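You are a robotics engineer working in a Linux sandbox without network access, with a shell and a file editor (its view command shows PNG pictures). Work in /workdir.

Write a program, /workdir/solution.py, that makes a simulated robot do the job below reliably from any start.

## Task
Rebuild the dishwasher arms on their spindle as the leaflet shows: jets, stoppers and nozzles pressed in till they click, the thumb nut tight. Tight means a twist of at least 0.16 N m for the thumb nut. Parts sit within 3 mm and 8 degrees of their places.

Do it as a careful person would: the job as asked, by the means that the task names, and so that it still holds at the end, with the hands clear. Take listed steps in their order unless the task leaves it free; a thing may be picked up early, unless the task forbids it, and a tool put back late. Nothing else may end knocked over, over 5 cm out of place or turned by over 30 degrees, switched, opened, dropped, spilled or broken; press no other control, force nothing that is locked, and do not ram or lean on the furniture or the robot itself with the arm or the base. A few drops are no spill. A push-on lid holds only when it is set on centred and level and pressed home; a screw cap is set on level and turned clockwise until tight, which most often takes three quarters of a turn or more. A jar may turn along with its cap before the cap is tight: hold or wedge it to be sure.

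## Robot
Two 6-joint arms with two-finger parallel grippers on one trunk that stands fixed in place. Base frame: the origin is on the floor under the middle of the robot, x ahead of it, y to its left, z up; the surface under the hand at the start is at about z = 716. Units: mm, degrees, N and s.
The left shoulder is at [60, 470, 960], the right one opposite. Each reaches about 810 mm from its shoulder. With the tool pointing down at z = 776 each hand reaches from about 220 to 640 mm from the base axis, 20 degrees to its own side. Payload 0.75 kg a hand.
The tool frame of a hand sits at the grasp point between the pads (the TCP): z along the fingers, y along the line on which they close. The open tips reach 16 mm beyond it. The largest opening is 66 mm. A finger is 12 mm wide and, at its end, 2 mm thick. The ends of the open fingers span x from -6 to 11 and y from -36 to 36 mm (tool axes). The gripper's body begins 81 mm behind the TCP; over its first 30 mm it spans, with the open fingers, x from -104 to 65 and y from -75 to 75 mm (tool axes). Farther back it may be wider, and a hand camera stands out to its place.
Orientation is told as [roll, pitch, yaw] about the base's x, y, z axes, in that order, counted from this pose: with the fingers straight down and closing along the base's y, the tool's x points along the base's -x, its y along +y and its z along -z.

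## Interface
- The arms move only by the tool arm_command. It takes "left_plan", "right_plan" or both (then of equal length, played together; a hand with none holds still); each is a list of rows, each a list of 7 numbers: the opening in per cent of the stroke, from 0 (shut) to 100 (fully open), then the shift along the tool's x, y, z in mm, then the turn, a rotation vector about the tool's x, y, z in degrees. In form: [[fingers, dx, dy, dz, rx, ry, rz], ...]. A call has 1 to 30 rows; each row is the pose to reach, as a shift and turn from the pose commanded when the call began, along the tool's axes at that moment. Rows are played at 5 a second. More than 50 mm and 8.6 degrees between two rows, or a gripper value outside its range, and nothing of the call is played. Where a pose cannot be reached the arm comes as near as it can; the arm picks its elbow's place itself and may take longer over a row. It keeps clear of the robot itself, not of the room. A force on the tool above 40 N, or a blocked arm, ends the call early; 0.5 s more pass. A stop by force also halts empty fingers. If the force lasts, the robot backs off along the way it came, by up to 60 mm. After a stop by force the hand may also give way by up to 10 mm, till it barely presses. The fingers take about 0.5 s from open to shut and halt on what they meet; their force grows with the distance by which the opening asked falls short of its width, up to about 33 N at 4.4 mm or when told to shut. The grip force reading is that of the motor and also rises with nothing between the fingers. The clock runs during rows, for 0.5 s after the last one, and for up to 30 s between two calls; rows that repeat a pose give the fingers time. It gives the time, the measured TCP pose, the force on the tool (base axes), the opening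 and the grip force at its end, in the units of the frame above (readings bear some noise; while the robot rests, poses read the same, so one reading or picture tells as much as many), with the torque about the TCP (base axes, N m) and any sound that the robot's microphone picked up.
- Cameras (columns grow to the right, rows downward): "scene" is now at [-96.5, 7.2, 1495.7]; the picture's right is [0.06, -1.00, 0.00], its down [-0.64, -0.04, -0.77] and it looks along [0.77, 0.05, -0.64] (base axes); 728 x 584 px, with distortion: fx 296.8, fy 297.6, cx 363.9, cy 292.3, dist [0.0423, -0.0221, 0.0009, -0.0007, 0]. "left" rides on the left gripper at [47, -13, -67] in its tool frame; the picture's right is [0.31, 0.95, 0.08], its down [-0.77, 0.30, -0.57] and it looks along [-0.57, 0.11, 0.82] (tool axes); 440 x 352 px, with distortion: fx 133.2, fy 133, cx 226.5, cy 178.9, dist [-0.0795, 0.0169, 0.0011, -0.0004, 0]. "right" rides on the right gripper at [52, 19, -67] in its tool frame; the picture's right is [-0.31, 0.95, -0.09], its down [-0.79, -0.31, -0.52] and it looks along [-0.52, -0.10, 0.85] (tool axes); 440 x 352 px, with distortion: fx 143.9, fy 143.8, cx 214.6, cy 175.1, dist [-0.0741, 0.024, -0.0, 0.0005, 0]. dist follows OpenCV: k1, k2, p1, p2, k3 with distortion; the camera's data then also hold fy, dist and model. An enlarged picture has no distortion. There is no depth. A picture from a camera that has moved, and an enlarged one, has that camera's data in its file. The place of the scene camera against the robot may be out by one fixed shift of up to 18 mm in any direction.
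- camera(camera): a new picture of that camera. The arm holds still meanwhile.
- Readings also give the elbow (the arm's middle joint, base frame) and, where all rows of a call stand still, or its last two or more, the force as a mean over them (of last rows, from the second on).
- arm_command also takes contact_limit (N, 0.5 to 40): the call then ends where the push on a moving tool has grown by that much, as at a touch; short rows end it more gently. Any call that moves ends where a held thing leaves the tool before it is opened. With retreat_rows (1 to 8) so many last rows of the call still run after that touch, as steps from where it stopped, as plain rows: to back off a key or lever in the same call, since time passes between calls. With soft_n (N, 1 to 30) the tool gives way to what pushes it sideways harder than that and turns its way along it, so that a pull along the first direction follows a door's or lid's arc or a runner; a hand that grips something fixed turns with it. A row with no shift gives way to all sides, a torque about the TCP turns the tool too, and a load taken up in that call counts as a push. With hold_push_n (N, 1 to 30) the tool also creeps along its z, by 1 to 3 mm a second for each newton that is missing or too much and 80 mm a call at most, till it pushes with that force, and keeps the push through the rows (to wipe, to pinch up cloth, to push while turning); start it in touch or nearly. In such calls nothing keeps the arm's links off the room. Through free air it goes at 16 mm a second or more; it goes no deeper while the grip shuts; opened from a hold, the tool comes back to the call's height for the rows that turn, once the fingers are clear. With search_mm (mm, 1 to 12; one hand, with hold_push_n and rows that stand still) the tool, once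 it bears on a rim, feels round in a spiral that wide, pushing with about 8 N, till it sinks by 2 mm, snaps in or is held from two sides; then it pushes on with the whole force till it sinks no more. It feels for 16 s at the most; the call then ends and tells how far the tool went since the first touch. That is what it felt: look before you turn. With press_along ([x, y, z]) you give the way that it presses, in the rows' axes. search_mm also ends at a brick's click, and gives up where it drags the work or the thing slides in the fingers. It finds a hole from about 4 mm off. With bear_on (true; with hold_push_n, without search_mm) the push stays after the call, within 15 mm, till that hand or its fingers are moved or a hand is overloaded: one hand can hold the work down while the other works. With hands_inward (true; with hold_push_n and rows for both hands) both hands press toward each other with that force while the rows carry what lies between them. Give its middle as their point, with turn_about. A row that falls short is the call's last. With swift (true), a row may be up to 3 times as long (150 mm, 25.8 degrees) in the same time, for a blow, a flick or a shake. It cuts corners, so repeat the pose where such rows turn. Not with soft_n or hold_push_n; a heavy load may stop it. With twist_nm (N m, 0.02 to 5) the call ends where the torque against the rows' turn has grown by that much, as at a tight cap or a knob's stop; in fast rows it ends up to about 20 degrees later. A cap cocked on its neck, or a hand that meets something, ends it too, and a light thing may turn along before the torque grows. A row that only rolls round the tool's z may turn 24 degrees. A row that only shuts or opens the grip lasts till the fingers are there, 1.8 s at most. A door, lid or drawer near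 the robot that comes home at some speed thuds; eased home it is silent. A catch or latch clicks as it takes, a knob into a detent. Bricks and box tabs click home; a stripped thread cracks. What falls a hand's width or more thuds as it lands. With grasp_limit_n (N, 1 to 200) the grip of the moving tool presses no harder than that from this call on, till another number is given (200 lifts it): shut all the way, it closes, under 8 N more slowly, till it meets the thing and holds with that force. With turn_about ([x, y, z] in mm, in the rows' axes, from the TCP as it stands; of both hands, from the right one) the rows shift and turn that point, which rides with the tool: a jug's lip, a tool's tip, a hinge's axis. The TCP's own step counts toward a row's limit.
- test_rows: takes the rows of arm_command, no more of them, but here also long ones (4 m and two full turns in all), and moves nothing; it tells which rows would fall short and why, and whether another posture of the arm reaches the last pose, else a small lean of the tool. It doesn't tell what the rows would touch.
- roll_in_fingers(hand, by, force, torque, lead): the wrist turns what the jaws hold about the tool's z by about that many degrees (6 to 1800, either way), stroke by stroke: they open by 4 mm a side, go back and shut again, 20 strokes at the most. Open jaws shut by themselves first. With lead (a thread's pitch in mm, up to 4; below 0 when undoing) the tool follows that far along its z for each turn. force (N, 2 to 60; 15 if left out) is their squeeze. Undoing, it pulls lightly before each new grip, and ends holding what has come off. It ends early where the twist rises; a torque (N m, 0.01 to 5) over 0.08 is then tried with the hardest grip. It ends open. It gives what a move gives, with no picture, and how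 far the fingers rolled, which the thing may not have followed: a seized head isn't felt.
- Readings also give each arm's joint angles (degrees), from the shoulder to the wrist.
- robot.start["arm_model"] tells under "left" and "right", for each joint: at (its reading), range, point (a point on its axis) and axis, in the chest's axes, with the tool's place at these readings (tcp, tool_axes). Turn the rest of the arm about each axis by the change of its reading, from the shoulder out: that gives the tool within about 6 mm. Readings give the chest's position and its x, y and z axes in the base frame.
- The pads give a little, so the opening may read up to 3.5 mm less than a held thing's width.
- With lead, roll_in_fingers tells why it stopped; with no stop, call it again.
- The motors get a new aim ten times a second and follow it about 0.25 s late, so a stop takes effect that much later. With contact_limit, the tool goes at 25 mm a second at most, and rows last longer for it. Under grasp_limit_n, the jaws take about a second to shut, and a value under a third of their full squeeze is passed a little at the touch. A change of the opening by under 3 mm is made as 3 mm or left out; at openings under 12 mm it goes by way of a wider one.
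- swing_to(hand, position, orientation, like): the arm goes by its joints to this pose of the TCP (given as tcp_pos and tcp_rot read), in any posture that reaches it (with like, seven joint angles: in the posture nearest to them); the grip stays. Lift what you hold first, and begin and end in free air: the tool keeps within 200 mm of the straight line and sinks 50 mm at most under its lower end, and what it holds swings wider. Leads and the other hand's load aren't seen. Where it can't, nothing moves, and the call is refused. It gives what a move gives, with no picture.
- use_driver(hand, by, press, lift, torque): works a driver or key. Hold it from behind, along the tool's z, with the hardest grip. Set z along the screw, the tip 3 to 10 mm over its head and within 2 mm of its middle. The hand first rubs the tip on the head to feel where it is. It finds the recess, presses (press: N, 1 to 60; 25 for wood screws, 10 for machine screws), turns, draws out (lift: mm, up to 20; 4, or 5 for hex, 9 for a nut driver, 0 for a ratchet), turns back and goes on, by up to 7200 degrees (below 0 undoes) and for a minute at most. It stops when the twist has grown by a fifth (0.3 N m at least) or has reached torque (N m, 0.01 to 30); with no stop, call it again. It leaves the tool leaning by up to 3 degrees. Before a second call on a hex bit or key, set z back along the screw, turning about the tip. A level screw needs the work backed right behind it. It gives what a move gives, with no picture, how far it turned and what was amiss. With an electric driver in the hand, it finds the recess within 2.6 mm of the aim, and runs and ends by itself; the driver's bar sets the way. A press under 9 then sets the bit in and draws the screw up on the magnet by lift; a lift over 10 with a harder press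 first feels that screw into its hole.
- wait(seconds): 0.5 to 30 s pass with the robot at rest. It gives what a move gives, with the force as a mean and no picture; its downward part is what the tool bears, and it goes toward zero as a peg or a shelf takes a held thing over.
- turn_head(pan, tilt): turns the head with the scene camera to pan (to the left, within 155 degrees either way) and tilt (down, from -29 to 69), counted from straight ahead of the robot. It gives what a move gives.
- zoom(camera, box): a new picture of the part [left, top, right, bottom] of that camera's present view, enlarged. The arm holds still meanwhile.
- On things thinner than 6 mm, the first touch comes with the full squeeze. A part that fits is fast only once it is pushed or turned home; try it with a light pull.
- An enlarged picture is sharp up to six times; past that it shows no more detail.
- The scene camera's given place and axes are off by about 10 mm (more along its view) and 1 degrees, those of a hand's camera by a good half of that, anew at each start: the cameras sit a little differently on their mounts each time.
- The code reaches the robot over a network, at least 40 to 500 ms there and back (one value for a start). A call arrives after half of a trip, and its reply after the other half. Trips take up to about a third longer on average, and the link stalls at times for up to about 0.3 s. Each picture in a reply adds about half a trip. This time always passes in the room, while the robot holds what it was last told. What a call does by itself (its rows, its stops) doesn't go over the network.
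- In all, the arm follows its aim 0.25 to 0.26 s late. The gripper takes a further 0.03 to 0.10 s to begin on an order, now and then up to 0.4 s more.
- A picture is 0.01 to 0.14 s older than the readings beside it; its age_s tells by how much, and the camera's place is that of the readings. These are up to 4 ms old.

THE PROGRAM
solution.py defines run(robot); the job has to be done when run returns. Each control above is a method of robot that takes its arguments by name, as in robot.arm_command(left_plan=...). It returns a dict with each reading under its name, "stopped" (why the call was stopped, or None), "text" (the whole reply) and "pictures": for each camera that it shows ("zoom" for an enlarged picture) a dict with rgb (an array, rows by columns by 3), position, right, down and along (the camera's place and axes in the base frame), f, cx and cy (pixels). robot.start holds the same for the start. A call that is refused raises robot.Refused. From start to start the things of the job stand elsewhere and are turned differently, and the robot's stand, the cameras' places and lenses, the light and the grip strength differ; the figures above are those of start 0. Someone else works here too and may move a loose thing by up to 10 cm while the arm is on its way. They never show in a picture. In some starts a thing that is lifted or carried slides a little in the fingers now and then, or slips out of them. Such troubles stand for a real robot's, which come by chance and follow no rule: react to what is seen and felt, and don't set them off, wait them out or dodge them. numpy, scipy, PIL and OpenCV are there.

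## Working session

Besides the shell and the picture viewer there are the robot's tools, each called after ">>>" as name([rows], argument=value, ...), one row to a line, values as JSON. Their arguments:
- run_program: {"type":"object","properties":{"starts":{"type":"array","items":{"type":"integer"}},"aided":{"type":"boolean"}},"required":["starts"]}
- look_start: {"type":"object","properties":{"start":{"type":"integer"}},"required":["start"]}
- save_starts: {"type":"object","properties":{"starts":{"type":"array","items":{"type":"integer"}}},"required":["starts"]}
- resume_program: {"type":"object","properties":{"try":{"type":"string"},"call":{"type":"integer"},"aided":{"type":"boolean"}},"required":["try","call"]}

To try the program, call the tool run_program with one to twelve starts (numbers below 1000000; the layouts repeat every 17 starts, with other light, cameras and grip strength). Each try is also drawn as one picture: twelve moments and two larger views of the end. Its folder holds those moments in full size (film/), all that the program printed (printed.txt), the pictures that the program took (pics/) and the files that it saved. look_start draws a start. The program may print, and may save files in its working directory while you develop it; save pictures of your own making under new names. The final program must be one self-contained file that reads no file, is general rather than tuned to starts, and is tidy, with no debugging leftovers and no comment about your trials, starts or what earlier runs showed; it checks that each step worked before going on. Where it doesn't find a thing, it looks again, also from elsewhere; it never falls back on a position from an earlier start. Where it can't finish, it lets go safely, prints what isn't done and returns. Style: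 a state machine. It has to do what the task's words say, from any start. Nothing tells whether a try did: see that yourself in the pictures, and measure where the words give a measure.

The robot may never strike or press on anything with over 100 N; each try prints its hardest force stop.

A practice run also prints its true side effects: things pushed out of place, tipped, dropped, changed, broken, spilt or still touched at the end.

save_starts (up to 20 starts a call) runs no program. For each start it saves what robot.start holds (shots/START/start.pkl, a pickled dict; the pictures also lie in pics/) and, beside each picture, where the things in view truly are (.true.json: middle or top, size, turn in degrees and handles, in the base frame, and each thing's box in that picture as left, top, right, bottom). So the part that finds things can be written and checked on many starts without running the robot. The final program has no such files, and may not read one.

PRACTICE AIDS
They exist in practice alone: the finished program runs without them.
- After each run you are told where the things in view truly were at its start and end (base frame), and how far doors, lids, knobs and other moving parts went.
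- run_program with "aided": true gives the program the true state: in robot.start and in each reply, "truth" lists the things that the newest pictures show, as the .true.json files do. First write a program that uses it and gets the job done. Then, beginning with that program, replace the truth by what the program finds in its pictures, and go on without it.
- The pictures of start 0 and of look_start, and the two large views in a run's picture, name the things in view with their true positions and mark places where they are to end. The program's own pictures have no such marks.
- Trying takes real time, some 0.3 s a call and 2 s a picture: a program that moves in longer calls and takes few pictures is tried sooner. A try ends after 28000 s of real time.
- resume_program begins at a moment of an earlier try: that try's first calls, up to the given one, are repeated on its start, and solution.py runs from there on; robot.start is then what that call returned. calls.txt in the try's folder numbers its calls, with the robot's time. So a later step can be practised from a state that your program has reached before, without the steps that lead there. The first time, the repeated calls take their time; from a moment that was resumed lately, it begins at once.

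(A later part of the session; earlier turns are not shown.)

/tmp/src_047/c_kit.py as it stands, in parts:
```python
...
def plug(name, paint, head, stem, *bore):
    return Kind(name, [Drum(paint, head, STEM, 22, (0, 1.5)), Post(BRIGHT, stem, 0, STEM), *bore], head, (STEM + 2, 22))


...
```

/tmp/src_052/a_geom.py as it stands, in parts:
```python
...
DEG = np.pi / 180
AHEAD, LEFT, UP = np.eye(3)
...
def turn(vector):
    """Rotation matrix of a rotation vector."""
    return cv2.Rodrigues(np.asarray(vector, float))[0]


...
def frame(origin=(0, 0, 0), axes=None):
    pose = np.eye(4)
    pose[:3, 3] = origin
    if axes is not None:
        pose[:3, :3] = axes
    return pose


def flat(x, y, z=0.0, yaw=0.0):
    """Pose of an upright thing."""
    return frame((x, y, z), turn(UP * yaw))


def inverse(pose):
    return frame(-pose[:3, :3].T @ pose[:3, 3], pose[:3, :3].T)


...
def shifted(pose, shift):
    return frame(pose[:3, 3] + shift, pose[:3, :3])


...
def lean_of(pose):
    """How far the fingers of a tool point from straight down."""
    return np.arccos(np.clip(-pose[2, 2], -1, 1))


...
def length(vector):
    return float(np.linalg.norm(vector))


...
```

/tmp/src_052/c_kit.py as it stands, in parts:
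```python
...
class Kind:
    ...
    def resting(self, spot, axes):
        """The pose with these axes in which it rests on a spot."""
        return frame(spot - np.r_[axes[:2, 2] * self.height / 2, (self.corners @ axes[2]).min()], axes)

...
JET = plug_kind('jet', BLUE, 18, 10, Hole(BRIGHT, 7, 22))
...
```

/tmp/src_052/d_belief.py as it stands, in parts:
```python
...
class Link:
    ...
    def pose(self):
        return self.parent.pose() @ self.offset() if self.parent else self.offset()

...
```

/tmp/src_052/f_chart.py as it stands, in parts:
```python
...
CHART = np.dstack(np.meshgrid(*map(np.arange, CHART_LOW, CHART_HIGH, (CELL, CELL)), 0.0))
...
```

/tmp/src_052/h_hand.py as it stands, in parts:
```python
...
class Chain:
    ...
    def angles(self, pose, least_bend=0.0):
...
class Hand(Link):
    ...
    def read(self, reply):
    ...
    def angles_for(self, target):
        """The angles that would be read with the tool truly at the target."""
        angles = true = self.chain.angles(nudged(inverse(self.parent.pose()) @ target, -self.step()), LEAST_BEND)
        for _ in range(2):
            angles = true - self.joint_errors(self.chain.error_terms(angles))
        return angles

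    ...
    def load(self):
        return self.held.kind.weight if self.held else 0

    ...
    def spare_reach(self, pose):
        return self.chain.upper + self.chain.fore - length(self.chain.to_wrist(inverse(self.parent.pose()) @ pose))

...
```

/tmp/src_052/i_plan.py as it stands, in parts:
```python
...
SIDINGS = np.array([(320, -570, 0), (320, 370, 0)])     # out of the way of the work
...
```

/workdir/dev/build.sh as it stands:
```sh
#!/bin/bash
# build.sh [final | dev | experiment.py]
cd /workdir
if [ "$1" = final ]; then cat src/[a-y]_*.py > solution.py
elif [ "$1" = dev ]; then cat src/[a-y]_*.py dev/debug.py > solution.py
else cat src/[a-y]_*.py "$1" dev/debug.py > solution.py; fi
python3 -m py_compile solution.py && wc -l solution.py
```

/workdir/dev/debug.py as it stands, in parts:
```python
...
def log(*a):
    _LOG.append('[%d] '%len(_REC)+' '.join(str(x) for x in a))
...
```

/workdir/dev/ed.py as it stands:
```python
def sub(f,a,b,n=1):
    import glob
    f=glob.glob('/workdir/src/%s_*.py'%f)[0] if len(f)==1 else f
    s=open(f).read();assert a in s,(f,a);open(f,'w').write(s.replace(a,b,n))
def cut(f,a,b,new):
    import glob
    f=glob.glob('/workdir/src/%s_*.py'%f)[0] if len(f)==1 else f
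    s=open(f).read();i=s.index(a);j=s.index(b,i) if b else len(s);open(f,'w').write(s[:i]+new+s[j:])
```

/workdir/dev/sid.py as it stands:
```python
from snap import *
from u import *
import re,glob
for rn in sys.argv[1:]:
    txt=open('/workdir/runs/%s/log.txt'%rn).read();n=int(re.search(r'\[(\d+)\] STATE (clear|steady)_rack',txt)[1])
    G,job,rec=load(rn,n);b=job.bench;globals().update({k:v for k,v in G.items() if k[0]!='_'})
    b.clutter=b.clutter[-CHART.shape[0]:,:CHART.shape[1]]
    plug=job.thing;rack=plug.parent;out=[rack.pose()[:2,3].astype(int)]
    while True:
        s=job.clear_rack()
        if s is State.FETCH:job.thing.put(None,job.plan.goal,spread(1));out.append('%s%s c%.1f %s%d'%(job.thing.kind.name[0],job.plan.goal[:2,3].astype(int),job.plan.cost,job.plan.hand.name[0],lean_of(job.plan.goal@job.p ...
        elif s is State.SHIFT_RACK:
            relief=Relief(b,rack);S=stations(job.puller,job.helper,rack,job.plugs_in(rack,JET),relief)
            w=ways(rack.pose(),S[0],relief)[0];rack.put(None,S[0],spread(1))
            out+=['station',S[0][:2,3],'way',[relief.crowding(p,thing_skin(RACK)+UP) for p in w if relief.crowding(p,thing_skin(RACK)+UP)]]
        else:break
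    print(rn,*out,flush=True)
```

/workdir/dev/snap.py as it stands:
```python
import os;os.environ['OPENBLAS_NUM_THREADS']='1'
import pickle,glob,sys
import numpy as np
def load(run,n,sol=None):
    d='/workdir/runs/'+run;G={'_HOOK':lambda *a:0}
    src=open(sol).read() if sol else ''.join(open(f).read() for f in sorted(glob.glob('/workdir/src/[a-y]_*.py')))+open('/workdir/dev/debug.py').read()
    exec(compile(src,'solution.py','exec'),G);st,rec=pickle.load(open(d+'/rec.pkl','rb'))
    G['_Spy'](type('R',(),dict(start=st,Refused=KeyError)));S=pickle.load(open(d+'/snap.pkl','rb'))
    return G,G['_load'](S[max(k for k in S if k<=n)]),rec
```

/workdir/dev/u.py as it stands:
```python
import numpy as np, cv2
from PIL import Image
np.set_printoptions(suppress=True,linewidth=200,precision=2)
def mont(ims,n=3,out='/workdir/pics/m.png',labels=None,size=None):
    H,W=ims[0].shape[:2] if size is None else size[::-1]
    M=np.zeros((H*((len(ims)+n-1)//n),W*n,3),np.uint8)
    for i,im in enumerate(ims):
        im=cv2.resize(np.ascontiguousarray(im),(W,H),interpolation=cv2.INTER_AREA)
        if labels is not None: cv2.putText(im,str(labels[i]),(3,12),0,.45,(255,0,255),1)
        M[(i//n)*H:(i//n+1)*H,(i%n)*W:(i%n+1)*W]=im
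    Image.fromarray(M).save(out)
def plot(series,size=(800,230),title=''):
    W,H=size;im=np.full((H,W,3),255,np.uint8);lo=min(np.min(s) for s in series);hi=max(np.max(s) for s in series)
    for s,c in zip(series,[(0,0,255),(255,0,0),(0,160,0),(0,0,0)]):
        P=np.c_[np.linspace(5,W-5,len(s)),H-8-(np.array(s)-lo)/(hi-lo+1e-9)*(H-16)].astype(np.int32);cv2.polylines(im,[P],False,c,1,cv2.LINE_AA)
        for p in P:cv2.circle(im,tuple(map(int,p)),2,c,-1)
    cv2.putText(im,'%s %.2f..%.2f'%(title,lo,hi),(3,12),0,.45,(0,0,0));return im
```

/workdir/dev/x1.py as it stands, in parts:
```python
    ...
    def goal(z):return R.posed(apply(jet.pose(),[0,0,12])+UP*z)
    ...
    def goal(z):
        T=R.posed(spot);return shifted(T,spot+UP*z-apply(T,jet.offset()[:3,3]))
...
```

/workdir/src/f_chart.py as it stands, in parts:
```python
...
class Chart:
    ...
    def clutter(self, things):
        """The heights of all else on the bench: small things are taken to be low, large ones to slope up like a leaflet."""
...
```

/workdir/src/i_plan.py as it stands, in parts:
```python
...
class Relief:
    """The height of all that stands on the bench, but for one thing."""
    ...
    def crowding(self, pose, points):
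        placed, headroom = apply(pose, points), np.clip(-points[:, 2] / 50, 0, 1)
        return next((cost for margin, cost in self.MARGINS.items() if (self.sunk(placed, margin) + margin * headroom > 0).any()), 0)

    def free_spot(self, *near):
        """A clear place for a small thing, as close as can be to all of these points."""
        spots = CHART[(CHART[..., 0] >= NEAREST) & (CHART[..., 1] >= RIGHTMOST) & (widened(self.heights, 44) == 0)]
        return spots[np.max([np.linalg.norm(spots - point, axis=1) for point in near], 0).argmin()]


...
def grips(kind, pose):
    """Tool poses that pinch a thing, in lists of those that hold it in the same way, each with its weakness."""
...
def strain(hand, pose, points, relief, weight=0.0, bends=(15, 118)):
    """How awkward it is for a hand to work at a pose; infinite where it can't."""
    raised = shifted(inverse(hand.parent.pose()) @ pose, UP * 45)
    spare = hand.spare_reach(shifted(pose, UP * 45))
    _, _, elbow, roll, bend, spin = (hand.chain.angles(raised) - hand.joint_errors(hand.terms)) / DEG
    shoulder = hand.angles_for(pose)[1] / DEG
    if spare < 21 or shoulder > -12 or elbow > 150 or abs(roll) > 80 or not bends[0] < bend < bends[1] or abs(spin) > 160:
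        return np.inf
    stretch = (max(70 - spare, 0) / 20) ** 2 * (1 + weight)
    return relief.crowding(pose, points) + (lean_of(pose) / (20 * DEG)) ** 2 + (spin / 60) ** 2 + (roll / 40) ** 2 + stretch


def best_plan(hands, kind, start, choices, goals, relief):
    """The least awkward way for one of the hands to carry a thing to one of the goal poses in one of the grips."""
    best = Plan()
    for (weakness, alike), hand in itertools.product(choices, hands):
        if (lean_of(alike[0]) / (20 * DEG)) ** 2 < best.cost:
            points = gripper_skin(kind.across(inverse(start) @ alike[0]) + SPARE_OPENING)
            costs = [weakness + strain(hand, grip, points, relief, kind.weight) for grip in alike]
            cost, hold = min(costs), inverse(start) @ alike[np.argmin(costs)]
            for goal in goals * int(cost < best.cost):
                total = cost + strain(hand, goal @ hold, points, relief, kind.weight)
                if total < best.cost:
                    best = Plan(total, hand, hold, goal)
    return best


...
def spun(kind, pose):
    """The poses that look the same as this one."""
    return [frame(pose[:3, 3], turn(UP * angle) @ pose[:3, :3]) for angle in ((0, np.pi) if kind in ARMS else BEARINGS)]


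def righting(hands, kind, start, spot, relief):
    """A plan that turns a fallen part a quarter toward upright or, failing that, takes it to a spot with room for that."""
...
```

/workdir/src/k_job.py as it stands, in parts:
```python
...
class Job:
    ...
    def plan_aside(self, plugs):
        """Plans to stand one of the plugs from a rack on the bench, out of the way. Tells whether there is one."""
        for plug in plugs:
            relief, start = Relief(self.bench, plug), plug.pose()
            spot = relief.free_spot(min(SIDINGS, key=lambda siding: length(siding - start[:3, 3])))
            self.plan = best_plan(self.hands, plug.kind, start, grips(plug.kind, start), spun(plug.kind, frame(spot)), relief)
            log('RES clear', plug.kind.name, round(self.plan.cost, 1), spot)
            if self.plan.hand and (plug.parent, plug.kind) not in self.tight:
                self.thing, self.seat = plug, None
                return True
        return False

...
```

```bash
cd /workdir/dev && python3 - <<'E'
from ed import *
sub('k','''            spot = relief.free_spot(min(SIDINGS, key=lambda siding: length(siding - start[:3, 3])))
            self.plan = best_plan(self.hands, plug.kind, start, grips(plug.kind, start), spun(plug.kind, frame(spot)), relief)
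            log('RES clear', plug.kind.name, round(self.plan.cost, 1), spot)
''','''            goals = [goal for siding in SIDINGS for goal in spun(plug.kind, frame(relief.free_spot(siding)))]
            self.plan = best_plan(self.hands, plug.kind, start, grips(plug.kind, start), goals, relief)
            log('RES clear', plug.kind.name, round(self.plan.cost, 1), self.plan.hand and self.plan.goal[:2, 3])
''')
E
time (echo 052_start{2,4,8,11,13,15} | xargs -n1 -P2 python3 sid.py 2>&1 | sed 's/  */ /g' | tail -20); W=130 ./lg 052_start4 1343 1357 'see\|] [rl] [0-9]'; python3 - <<'E'
import pickle,numpy as np
st,rec=pickle.load(open('/workdir/runs/052_start4/rec.pkl','rb'))
for n in range(1341,1358):
    name,kw,r=rec[n-1]
    if name!='zoom':print(n,r.get('right_tcp_pos'),r.get('right_tcp_rot'),r.get('right_wrist_force'),[(t['centre'],t['tilt']) for t in r.get('truth',[]) if t['name']=='rinse nozzle' and t['centre'][1]<-450])
E
```

```text
052_start2 [ 370 -487] n[ 556 -532] c0.0 r0 n[ 550 -480] c0.0 r0 n[ 504 -452] c0.0 r0 station [ 360. -100.] way [0.7] s[ 450 -550] c0.0 r0
052_start4 [ 431 -465] n[ 528 -526] c0.0 r0 n[ 544 -476] c0.0 r0 n[ 582 -520] c0.0 r0 station [ 380. -120.] way [] s[ 484 -498] c0.0 r0
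052_start8 [358 159] n[340 340] c0.0 l0 station [ 360. -120.] way [] s[ 520 -520] c0.0 r0
052_start11 [377 89] station [ 320. -100.] way [] s[ 520 -520] c0.0 r0
052_start13 [ 370 -364] n[ 530 -542] c0.0 r0 station [ 360. -120.] way [] s[ 476 -538] c0.0 r0
052_start15 [ 424 -388] station [ 380. -100.] way [inf, 0.7] s[ 520 -520] c0.0 r0
[1343] swin r {'position': [329.88 -513.63 805.8] 'orientation': [-1.45 -14.35 -27.0]} -> [330.0 -512.8 805.6] F [1 2 6] w 25.5 
[1344] r 2 [39 7 2 11] -> [328.1 -511.2 795.0] F [2 -1 7] w 25.5 
[1345] stage 42 [2.8 -1. 4.9]
[1346] r 2 [39 11 1 16] -> [322.6 -507.7 776.6] F [2 0 4] w 25.5 
[1347] stage 28 [1.1 0.1 0.6]
[1348] r 2 [39 5 0 10] -> [320.4 -506.4 765.4] F [2 -1 4] w 25.5 
[1349] stage 17 [1. -0.2 -0.1]
[1350] r 2 [39 3 0 7] -> [319.4 -505.7 757.9] F [2 -1 2] w 25.5 
[1351] stage 9 [0.8 -0. 0.3]
[1352] r 1 [39 2 1 5] -> [319.5 -505.4 752.0] F [2 -2 2] w 25.5 
[1353] stage 3 [0.5 -0.5 0.3]
[1354] r 13 [39 7 11 4] -> [313.7 -491.4 744.2] F [-9 -1 5] w 25.5 
[1354] final [-4.7 1.7 -2.1]
[1354] TROUBLE the fingers did not get round the nozzle
[1354] STATE recover 1296.9 real 1630
[1355] wait r {'seconds': 1.0} -> [313.5 -491.3 744.1] F [-9 -2 6] w 25.5 
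[1355] STATE free_hands 1298.5 real 1631
[1356] r 8 [39 -24 -7 -83] -> [317.6 -491.8 749.6] F [10 2 -6] w 25.5 {'right hand out of reach approached as far as the arm can':
[1357] swin r {'position': [313.99 -472.31 1084.17] 'orientation': [-1.36 -0.02 -0.36]} -> [314.9 -472.3 1073.9] F [1 -1 -8] w 25.
1342 [330.7, -512.6, 807.2] [-1.4, -14.4, -27.1] [2.2, 2.1, 6.5] [([312.0, -501.0, 727.0], 0)]
1343 [330.0, -512.8, 805.6] [-1.4, -14.3, -27.1] [1.1, 2.4, 5.7] [([312.0, -501.0, 727.0], 0)]
1344 [328.1, -511.2, 795.0] [-1.5, -14.4, -26.1] [2.0, -1.4, 6.6] [([312.0, -501.0, 727.0], 0)]
1346 [322.6, -507.7, 776.6] [-1.9, -15.1, -26.3] [2.4, -0.5, 4.3] [([312.0, -501.0, 727.0], 0)]
1348 [320.4, -506.4, 765.4] [-1.9, -15.1, -26.1] [1.7, -0.8, 3.7] [([312.0, -501.0, 727.0], 0)]
1350 [319.4, -505.7, 757.9] [-1.8, -15.4, -26.4] [2.0, -0.6, 1.5] [([312.0, -501.0, 727.0], 0)]
1352 [319.5, -505.4, 752.0] [-1.7, -16.1, -26.6] [1.9, -2.0, 1.5] [([312.0, -501.0, 727.0], 0)]
1354 [313.7, -491.4, 744.2] [1.5, -14.1, -26.1] [-8.6, -1.4, 5.3] [([312.0, -501.0, 727.0], 0)]
1355 [313.5, -491.3, 744.1] [1.6, -14.0, -26.4] [-8.6, -1.6, 6.0] [([312.0, -501.0, 727.0], 0)]
1356 [317.6, -491.8, 749.6] [3.3, -14.5, -26.1] [10.4, 2.2, -6.3] [([312.0, -501.0, 727.0], 0)]
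1357 [314.9, -472.3, 1073.9] [-1.0, 1.9, -0.1] [1.4, -1.4, -7.6] [([327.0, -482.0, 723.0], 90)]
real	0m16.046s
user	0m29.160s
sys	0m0.394s
```

```bash
cd /workdir/dev && python3 - <<'E'
from snap import *
np.set_printoptions(suppress=True,linewidth=200,precision=1)
G,job,rec=load('052_start4',1340);h=job.puller;DEG=G['DEG'];np.set_printoptions(precision=1)
print(h.chain.upper,h.chain.fore,h.chain.hand)
for n in (1343,1350,1352,1354,1356):
    name,kw,r=rec[n-1];h.read(r);print(n,r['right_joint angles'],h.angles/DEG)
print(np.array(rec[1353][1]['right_plan'])[::2]);print(rec[1355][2]['text'][-400:])
E
```

```text
305.8966001772495 300.0746740396463 199.71204270148561
1343 [-4.0, 2.9, 0.0, 146.2, -20.9, 19.5, 42.2] [ -4.  -75.8 135.  -21.   19.4  42.4]
1350 [-1.7, 13.6, 0.0, 149.6, -66.0, 8.8, 89.7] [ -1.7 -65.2 138.4 -66.9   8.7  90.7]
1352 [-1.4, 15.2, 0.0, 150.0, -83.4, 8.4, 107.7] [ -1.4 -63.6 138.8 -84.2   8.4 108.5]
1354 [-1.3, 16.5, 0.0, 150.9, 79.9, -4.5, -55.9] [ -1.3 -62.2 139.7  78.9  -4.6 -54.8]
1356 [-2.9, 15.2, 0.0, 150.9, 75.6, -2.7, -53.2] [ -2.8 -63.6 139.7  73.7  -2.7 -51.2]
[[39.4  0.6  0.9  0.3 -0.6  2.  -0.1]
 [39.4  1.7  2.6  0.9 -2.9  4.8 -0.2]
 [39.4  2.8  4.4  1.4 -5.6  5.4 -0.1]
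 [39.4  3.9  6.2  2.  -7.4  4.4  0.1]
 [39.4  5.   7.9  2.6 -7.5  2.6  0.3]
 [39.4  6.1  9.7  3.2 -5.9  1.3  0.4]
 [39.4  7.2 11.5  3.7 -3.2  1.5  0.4]]
6, -2.7, -53.2]
right_elbow: [196.0, -477.0, 1233.8]
right hand out of reach, approached as far as the arm can: row 1 (row 1: the arm can't take that pose from this posture; short by 7.0 mm and 2.0 degrees)
right joints allow a turn about the tool's z of: [230.0, -150.0]
chest position: [-0.0, 0.0, 960.0]
chest axes: [[1.0, 0.0, 0.0], [0.0, 1.0, 0.0], [0.0, 0.0, 1.0]]
head pan, tilt: [-12.0, 51.9]
```

```bash
cd /workdir/dev && python3 - <<'E'
from ed import *
cut('i','    raised = shifted(inverse(hand.parent.pose()) @ pose, UP * 45)','def best_plan','''    spare = hand.spare_reach(shifted(pose, UP * 45))
    if spare < 21:
        return np.inf
    there = hand.angles_for(pose)
    raised = hand.chain.angles(shifted(hand.chain.pose(there), UP * 45))
    for _, shoulder, elbow, roll, bend, spin in there / DEG, raised / DEG:
        if shoulder > -12 or elbow > 150 or abs(roll) > 80 or not bends[0] < bend < bends[1] or abs(spin) > 160:
            return np.inf
    stretch = (max(70 - spare, 0) / 20) ** 2 * (1 + weight)
    return relief.crowding(pose, points) + (lean_of(pose) / (20 * DEG)) ** 2 + (spin / 60) ** 2 + (roll / 40) ** 2 + stretch


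''')
E
cat > feas.py <<'E'
from snap import *
G,job,rec=load('052_start2',1110);b=job.bench;globals().update({k:v for k,v in G.items() if k[0]!='_'})
b.clutter=b.clutter[-CHART.shape[0]:,:CHART.shape[1]]
relief=Relief(b);spot=relief.free_spot(*(h.shoulder() for h in job.hands));y=float(sys.argv[1])
for x in (200,215,230,250,270):
    out=[]
    for yaw in (None,0,45,90,135,180):
        start=flat(x,y) if yaw is None else JET.resting(np.array([x,y,0.]),turn(UP*yaw*DEG)@turn(LEFT*90*DEG))
        p=best_plan(job.hands,JET,start,grips(JET,start),spun(JET,frame(spot)),relief) if yaw is None else righting(job.hands,JET,start,spot,relief)
        out.append('%s:%.0f'%(yaw,p.cost))
    print(x,y,*out,flush=True)
E
time (echo 0 -450 | xargs -n1 -P2 python3 feas.py | sort -k2,2 -k1,1)
```

```text
200 -450.0 None:8 0:18 45:19 90:111 135:inf 180:109
215 -450.0 None:5 0:18 45:16 90:108 135:112 180:106
230 -450.0 None:3 0:18 45:16 90:106 135:106 180:104
250 -450.0 None:1 0:18 45:16 90:104 135:102 180:101
270 -450.0 None:0 0:19 45:17 90:17 135:101 180:100
200 0.0 None:10 0:20 45:inf 90:113 135:inf 180:inf
215 0.0 None:5 0:19 45:22 90:109 135:120 180:106
230 0.0 None:5 0:18 45:22 90:108 135:111 180:106
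250 0.0 None:3 0:18 45:23 90:106 135:105 180:104
270 0.0 None:0 0:20 45:23 90:102 135:101 180:101
real	0m44.383s
user	1m9.642s
sys	0m0.136s
```

```bash
cd /workdir/dev && W=100 ./lg 052_start10 1185 1256 'see\|] [rl] [0-9]'; W=100 ./lg 052_start14 1085 1126 'see\|] [rl] [0-9]'
```

```text
[1185] centre -0.1 [-0.4 0.2 2.1]
[1186] r 1 [0 0 0 0] -> [459.0 -154.5 841.7] F [-4 -2 -1] w 22.8 
[1187] centre -0.1 [-0.3 0.2 2.1]
[1188] r 1 [0 0 0 0] -> [459.0 -154.5 841.7] F [-3 -3 0] w 22.8 
[1189] centre -0.1 [-0.3 0.2 2.1]
[1190] r 1 [0 0 0 0] -> [459.0 -154.5 841.7] F [-3 -1 -1] w 22.8 
[1191] centre -0.1 [-0.3 0.2 2.1]
[1192] r 1 [0 0 0 0] -> [459.0 -154.5 841.7] F [-12 -8 -1] w 22.8 
[1193] centre -0.1 [-0.3 0.2 2.1]
[1194] r 1 [0 0 0 0] -> [459.0 -154.5 841.7] F [-10 -6 0] w 22.8 
[1195] centre -0.1 [-0.3 0.2 2.1]
[1196] r 1 [0 0 0 0] -> [459.0 -154.5 841.7] F [-10 -6 -1] w 22.8 
[1197] centre -0.1 [-0.3 0.2 2.2]
[1198] r 1 [0 0 0 0] -> [459.0 -154.5 841.7] F [-10 -7 -1] w 22.8 
[1199] centre -0.1 [-0.3 0.2 2.2]
[1200] r 1 [0 0 0 0] -> [459.2 -154.1 841.6] F [-7 -6 0] w 22.8 
[1201] centre -0.1 [0.1 0.8 2.2]
[1202] r 1 [0 0 0 0] -> [459.4 -154.0 841.6] F [-4 -2 2] w 22.8 
[1203] centre -0.1 [0.1 0.8 2.2]
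[1204] r 1 [0 0 0 0] -> [459.5 -153.7 841.5] F [0 2 2] w 22.8 
[1205] centre -0.1 [0.4 1. 2.2]
[1206] r 1 [0 0 0 6] -> [459.6 -153.8 839.4] F [-7 -6 0] w 22.8 
[1207] r 1 [0 0 0 0] -> [458.8 -154.5 839.4] F [-12 -10 1] w 22.8 
[1208] r 1 [0 0 0 0] -> [458.8 -154.5 839.4] F [-13 -10 0] w 22.8 
[1209] r 1 [0 0 0 0] -> [458.8 -154.5 839.4] F [-13 -11 -2] w 22.8 
[1210] r 1 [0 0 0 0] -> [458.8 -154.5 839.4] F [-13 -10 -1] w 22.8 
[1211] r 1 [0 0 0 0] -> [458.8 -154.5 839.4] F [-11 -9 0] w 22.8 
[1212] r 1 [0 0 0 0] -> [458.8 -154.5 839.4] F [-3 -2 1] w 22.8 
[1213] r 1 [0 0 0 0] -> [459.2 -154.9 839.6] F [-15 -12 0] w 22.8 
[1214] r 1 [0 -1 0 0] -> [459.6 -154.6 839.8] F [-16 -12 0] w 22.8 
[1215] r 1 [0 0 1 0] -> [460.5 -153.9 839.8] F [4 3 3] w 22.8 
[1216] r 1 [0 0 1 0] -> [460.4 -153.7 839.8] F [-5 -5 2] w 22.8 
[1217] r 1 [0 1 0 0] -> [459.6 -154.5 840.1] F [-10 -10 1] w 22.8 
[1218] r 1 [0 1 0 0] -> [459.4 -153.6 840.6] F [6 3 4] w 22.8 
[1219] r 1 [0 1 -1 0] -> [458.4 -154.3 839.5] F [5 5 2] w 22.8 
[1220] r 1 [0 0 -1 0] -> [459.5 -156.3 839.4] F [-3 -3 1] w 22.8 
[1221] r 1 [0 -1 0 0] -> [459.0 -156.8 839.5] F [-15 -12 1] w 22.8 
[1222] r 1 [0 -1 1 0] -> [461.1 -154.9 839.5] F [2 2 3] w 22.8 
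[1223] r 1 [0 0 1 0] -> [459.3 -153.9 839.3] F [-15 -12 1] w 22.8 
[1224] r 1 [0 0 1 0] -> [459.3 -153.9 839.3] F [-9 -8 1] w 22.8 
[1225] r 1 [0 1 1 0] -> [458.1 -152.7 839.4] F [-3 -2 3] w 22.8 
[1226] r 1 [0 1 -1 0] -> [457.7 -154.4 839.5] F [-10 -8 1] w 22.8 
[1227] r 1 [0 1 -1 0] -> [457.5 -154.5 839.5] F [-3 -1 2] w 22.8 
[1228] r 1 [0 -1 -2 0] -> [458.2 -156.9 839.6] F [-13 -11 1] w 22.8 
[1229] r 1 [0 -2 -1 0] -> [459.0 -156.7 839.7] F [-11 -8 1] w 22.8 
[1230] r 1 [0 -2 1 0] -> [460.0 -155.3 839.5] F [-10 -8 2] w 22.8 
[1231] r 1 [0 -1 2 0] -> [461.8 -153.8 839.4] F [-5 -4 2] w 22.8 
[1232] r 1 [0 1 2 0] -> [460.5 -152.5 839.6] F [-4 -4 1] w 22.8 
[1233] r 1 [0 2 1 0] -> [458.1 -152.9 839.6] F [-8 -7 0] w 22.8 
[1234] r 1 [0 2 -1 0] -> [457.5 -153.7 839.5] F [0 -1 2] w 22.8 
[1235] r 1 [0 1 -2 0] -> [457.1 -155.1 839.8] F [-2 -2 0] w 22.8 
[1236] r 1 [0 -1 -2 0] -> [458.2 -156.9 839.8] F [-3 -3 1] w 22.8 
[1237] r 1 [0 -2 -1 0] -> [459.2 -156.7 839.8] F [-3 -3 2] w 22.8 
[1237] RES rubbed 1395 [0.15 -2.36 2.46]
[1238] r 1 [0 0 3 -3] -> [458.9 -156.4 839.8] F [-6 -6 -1] w 22.8 
[1238] sink 37 [-0.2 -2. 40.5] -3.6 [-1. 0.1 0.1]
[1239] r 1 [0 0 0 3] -> [458.4 -154.6 839.0] F [5 4 2] w 22.8 
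[1239] sink 34 [-0.6 -0. 39.7] -0.9 [-0.5 0.2 0.1]
[1240] r 1 [0 0 0 3] -> [459.1 -153.9 838.3] F [2 2 5] w 22.8 
[1240] sink 31 [0.1 0.7 39.] 1.6 [-0.3 -0.1 0.]
[1241] r 1 [0 0 0 3] -> [459.0 -154.2 836.6] F [5 4 4] w 22.8 
[1241] sink 28 [0.1 0.5 37.2] 1.5 [-0.2 -0.2 0.]
[1242] r 1 [0 0 0 3] -> [459.7 -154.1 835.7] F [2 1 6] w 22.8 
[1242] sink 25 [0.9 0.6 36.3] 2.9 [-0.1 -0.4 0.]
[1243] r 1 [0 0 0 3] -> [459.7 -154.7 833.3] F [0 1 5] w 22.8 
[1243] sink 22 [0.8 0. 33.9] 2.3 [-0. -0.2 0.]
[1244] r 1 [0 0 0 3] -> [459.8 -154.4 829.3] F [0 0 6] w 22.8 
[1244] sink 19 [0.9 0.4 29.9] 0.7 [-0.1 -0.2 0.]
[1245] r 1 [0 0 0 5] -> [459.6 -154.6 824.7] F [2 2 5] w 22.8 
[1245] sink 14 [0.7 0.2 25.3] -0.8 [-0. -0.3 0.]
[1246] r 1 [0 0 0 8] -> [459.7 -154.8 817.2] F [2 2 6] w 22.8 
[1246] sink 6 [0.7 0.1 17.8] 0.3 [0.1 -0.1 -0.]
[1247] r 1 [0 0 0 9] -> [459.8 -154.8 809.3] F [2 2 5] w 22.8 
[1247] sink -3 [0.8 0.2 9.9] -0.9 [0.1 -0.1 -0.]
[1248] r 1 [0 0 0 5] -> [459.8 -155.0 803.8] F [3 2 6] w 22.8 
[1248] sink -8 [0.8 0. 4.4] 1.0 [0.1 -0.1 -0.]
[1249] r 1 [0 0 0 3] -> [459.6 -155.1 800.6] F [3 2 6] w 22.8 
[1249] sink -11 [0.6 -0.1 1.2] 0.0 [0.1 -0.1 -0.]
[1250] r 1 [0 0 0 3] -> [459.8 -154.9 799.3] F [6 5 10] w 22.8 
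[1250] sink -14 [0.8 0.1 -0.1] 4.9 [0.2 -0.2 -0.]
[1251] r 1 [0 0 0 3] -> [460.2 -154.6 799.1] F [3 2 11] w 22.8 
[1251] sink -17 [1.2 0.5 -0.3] 5.8 [0.2 -0.3 -0.1]
[1252] r 1 [0 0 0 3] -> [460.3 -154.6 799.0] F [-13 -10 13] w 22.8 
[1252] sink -20 [1.3 0.5 -0.4] 7.7 [0.3 -0.4 -0.1]
[1253] r 1 [0 0 0 3] -> [460.6 -154.6 798.9] F [-12 -10 16] w 22.8 
[1253] sink -23 [1.6 0.5 -0.5] 10.7 [0.3 -0.4 -0.1]
[1254] r 2 [0 -4 -2 -19] -> [460.6 -154.5 799.0] F [3 2 2] w 22.8 
[1255] r 2 [53 0 0 0] -> [460.7 -154.7 798.9] F [0 -1 0] w 34.8 
[1256] r 4 [53 -3 0 -49] -> [459.9 -154.8 827.2] F [2 2 -9] w 34.8 
[1085] r 1 [0 0 -1 0] -> [453.7 -168.7 848.4] F [-12 -9 1] w 22.8 
[1086] centre -0.4 [-0.8 0.2 1.6]
[1087] r 1 [0 0 0 0] -> [453.0 -169.1 847.7] F [-17 -12 0] w 22.8 
[1088] centre -0.4 [-1.2 -0.2 0.5]
[1089] r 1 [0 -1 0 0] -> [453.8 -168.3 847.5] F [-3 -3 2] w 22.8 
[1090] centre -0.4 [-0.4 0.6 0.6]
[1091] r 1 [0 0 0 0] -> [454.6 -169.2 847.5] F [-10 -7 1] w 22.8 
[1092] centre -0.4 [0.4 -0.3 0.5]
[1093] r 1 [0 0 0 0] -> [454.6 -169.2 847.5] F [-9 -8 1] w 22.8 
[1094] centre -0.4 [0.4 -0.3 0.5]
[1095] r 1 [0 0 0 6] -> [455.8 -168.3 845.3] F [-4 -2 4] w 22.8 
[1096] r 1 [0 0 0 0] -> [455.9 -168.2 845.2] F [1 -1 5] w 22.8 
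[1097] r 1 [0 0 0 0] -> [455.9 -168.2 845.2] F [0 0 4] w 22.8 
[1098] r 1 [0 0 0 0] -> [455.4 -167.7 845.2] F [2 1 4] w 22.8 
[1099] r 1 [0 1 0 0] -> [455.4 -167.7 845.2] F [2 2 3] w 22.8 
[1100] r 1 [0 1 0 0] -> [454.9 -168.1 845.2] F [2 2 3] w 22.8 
[1101] r 1 [0 0 0 0] -> [454.9 -168.1 845.2] F [2 1 3] w 22.8 
[1102] r 1 [0 0 0 0] -> [454.5 -169.4 844.5] F [3 3 3] w 22.8 
[1103] r 1 [0 -1 0 0] -> [454.6 -169.4 844.4] F [0 1 4] w 22.8 
[1104] r 1 [0 0 1 0] -> [454.3 -169.7 843.7] F [5 5 4] w 22.8 
[1105] r 1 [0 0 1 0] -> [454.0 -169.6 843.5] F [4 4 4] w 22.8 
[1106] r 1 [0 0 1 0] -> [452.9 -168.0 843.6] F [1 1 3] w 22.8 
[1107] r 1 [0 1 0 0] -> [452.7 -168.5 843.3] F [-7 -5 2] w 22.8 
[1107] RES rubbed 540 [-1.75 0.37 -1.57]
[1108] r 1 [0 -1 -1 1] -> [452.8 -169.2 843.4] F [-16 -13 1] w 22.8 
[1108] sink 33 [-1.6 -0.4 36.5] -2.1 [-0.7 0.5 -0.2]
[1109] r 1 [0 -1 0 3] -> [454.5 -168.3 842.2] F [3 2 4] w 22.8 
[1109] sink 30 [0.2 0.7 35.4] 1.5 [-0.3 -0. 0.2]
[1110] r 1 [0 0 0 3] -> [454.8 -168.3 840.1] F [2 3 5] w 22.8 
[1110] sink 27 [0.5 0.8 33.3] 2.4 [-0.2 -0.1 0.2]
[1111] r 1 [0 0 0 3] -> [455.1 -168.2 836.8] F [3 2 5] w 22.8 
[1111] sink 24 [0.8 0.9 30.] 2.4 [-0.2 -0.1 0.3]
[1112] r 1 [0 0 0 3] -> [454.4 -168.7 833.3] F [2 2 5] w 22.8 
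[1112] sink 21 [0.1 0.4 26.5] -0.1 [-0.2 -0.1 0.3]
[1113] r 1 [0 0 0 5] -> [454.7 -168.7 828.0] F [-1 -1 4] w 22.8 
[1113] sink 16 [0.3 0.4 21.1] -1.2 [-0.2 0.2 -0.]
[1114] r 1 [0 0 0 8] -> [454.8 -168.7 821.1] F [3 2 5] w 22.8 
[1114] sink 9 [0.4 0.5 14.2] 1.1 [-0. 0.1 -0.]
[1115] r 1 [0 0 0 7] -> [454.7 -169.0 815.3] F [4 4 6] w 22.8 
[1115] sink 1 [0.3 0.2 8.4] 0.8 [0.1 0.1 0.]
[1116] r 1 [0 0 0 4] -> [454.7 -169.0 810.2] F [4 2 6] w 22.8 
[1116] sink -3 [0.3 0.3 3.3] -0.3 [0.1 -0. 0.]
[1117] r 1 [0 0 0 3] -> [454.7 -169.2 808.1] F [3 3 6] w 22.8 
[1117] sink -6 [0.3 0.1 1.2] 0.5 [0.1 0. -0.1]
[1118] r 1 [0 0 0 3] -> [455.0 -169.2 807.0] F [3 3 9] w 22.8 
[1118] sink -9 [0.6 0.1 0.1] 2.9 [0.1 0. -0.1]
[1119] r 1 [0 0 0 3] -> [455.4 -168.9 806.6] F [2 3 13] w 22.8 
[1119] sink -12 [1. 0.4 -0.3] 6.5 [0.2 -0.2 0.1]
[1120] r 1 [0 0 0 3] -> [455.6 -168.9 806.1] F [6 5 17] w 22.8 
[1120] sink -15 [1.3 0.5 -0.8] 10.4 [0.2 -0.4 0.1]
[1121] r 2 [0 -3 0 -16] -> [455.4 -168.8 806.1] F [15 12 5] w 22.8 
[1122] r 2 [53 0 0 0] -> [456.5 -170.0 806.3] F [-2 -3 2] w 34.6 
[1123] r 4 [53 -1 -1 -48] -> [455.5 -170.1 836.4] F [0 0 -8] w 34.8 
[1124] RES lost spacer bush 0.33
[1124] TROUBLE the spacer bush is not where it should be
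[1124] STATE recover 1389.5 real 1749
[1125] wait r {'seconds': 1.0} -> [455.6 -170.0 836.8] F [0 0 -9] w 34.8 
[1125] STATE free_hands 1391.9 real 1751
[1126] r 13 [53 298 -166 -156] -> [312.3 -467.4 1023.1] F [8 1 6] w 34.8 
```

```bash
cd /workdir && dev/build.sh dev && df -h /workdir | tail -1 && du -sh runs
```

```text
2264 solution.py
/dev/vda        252G  8.4G   73G  11% /
5.8G	runs
```

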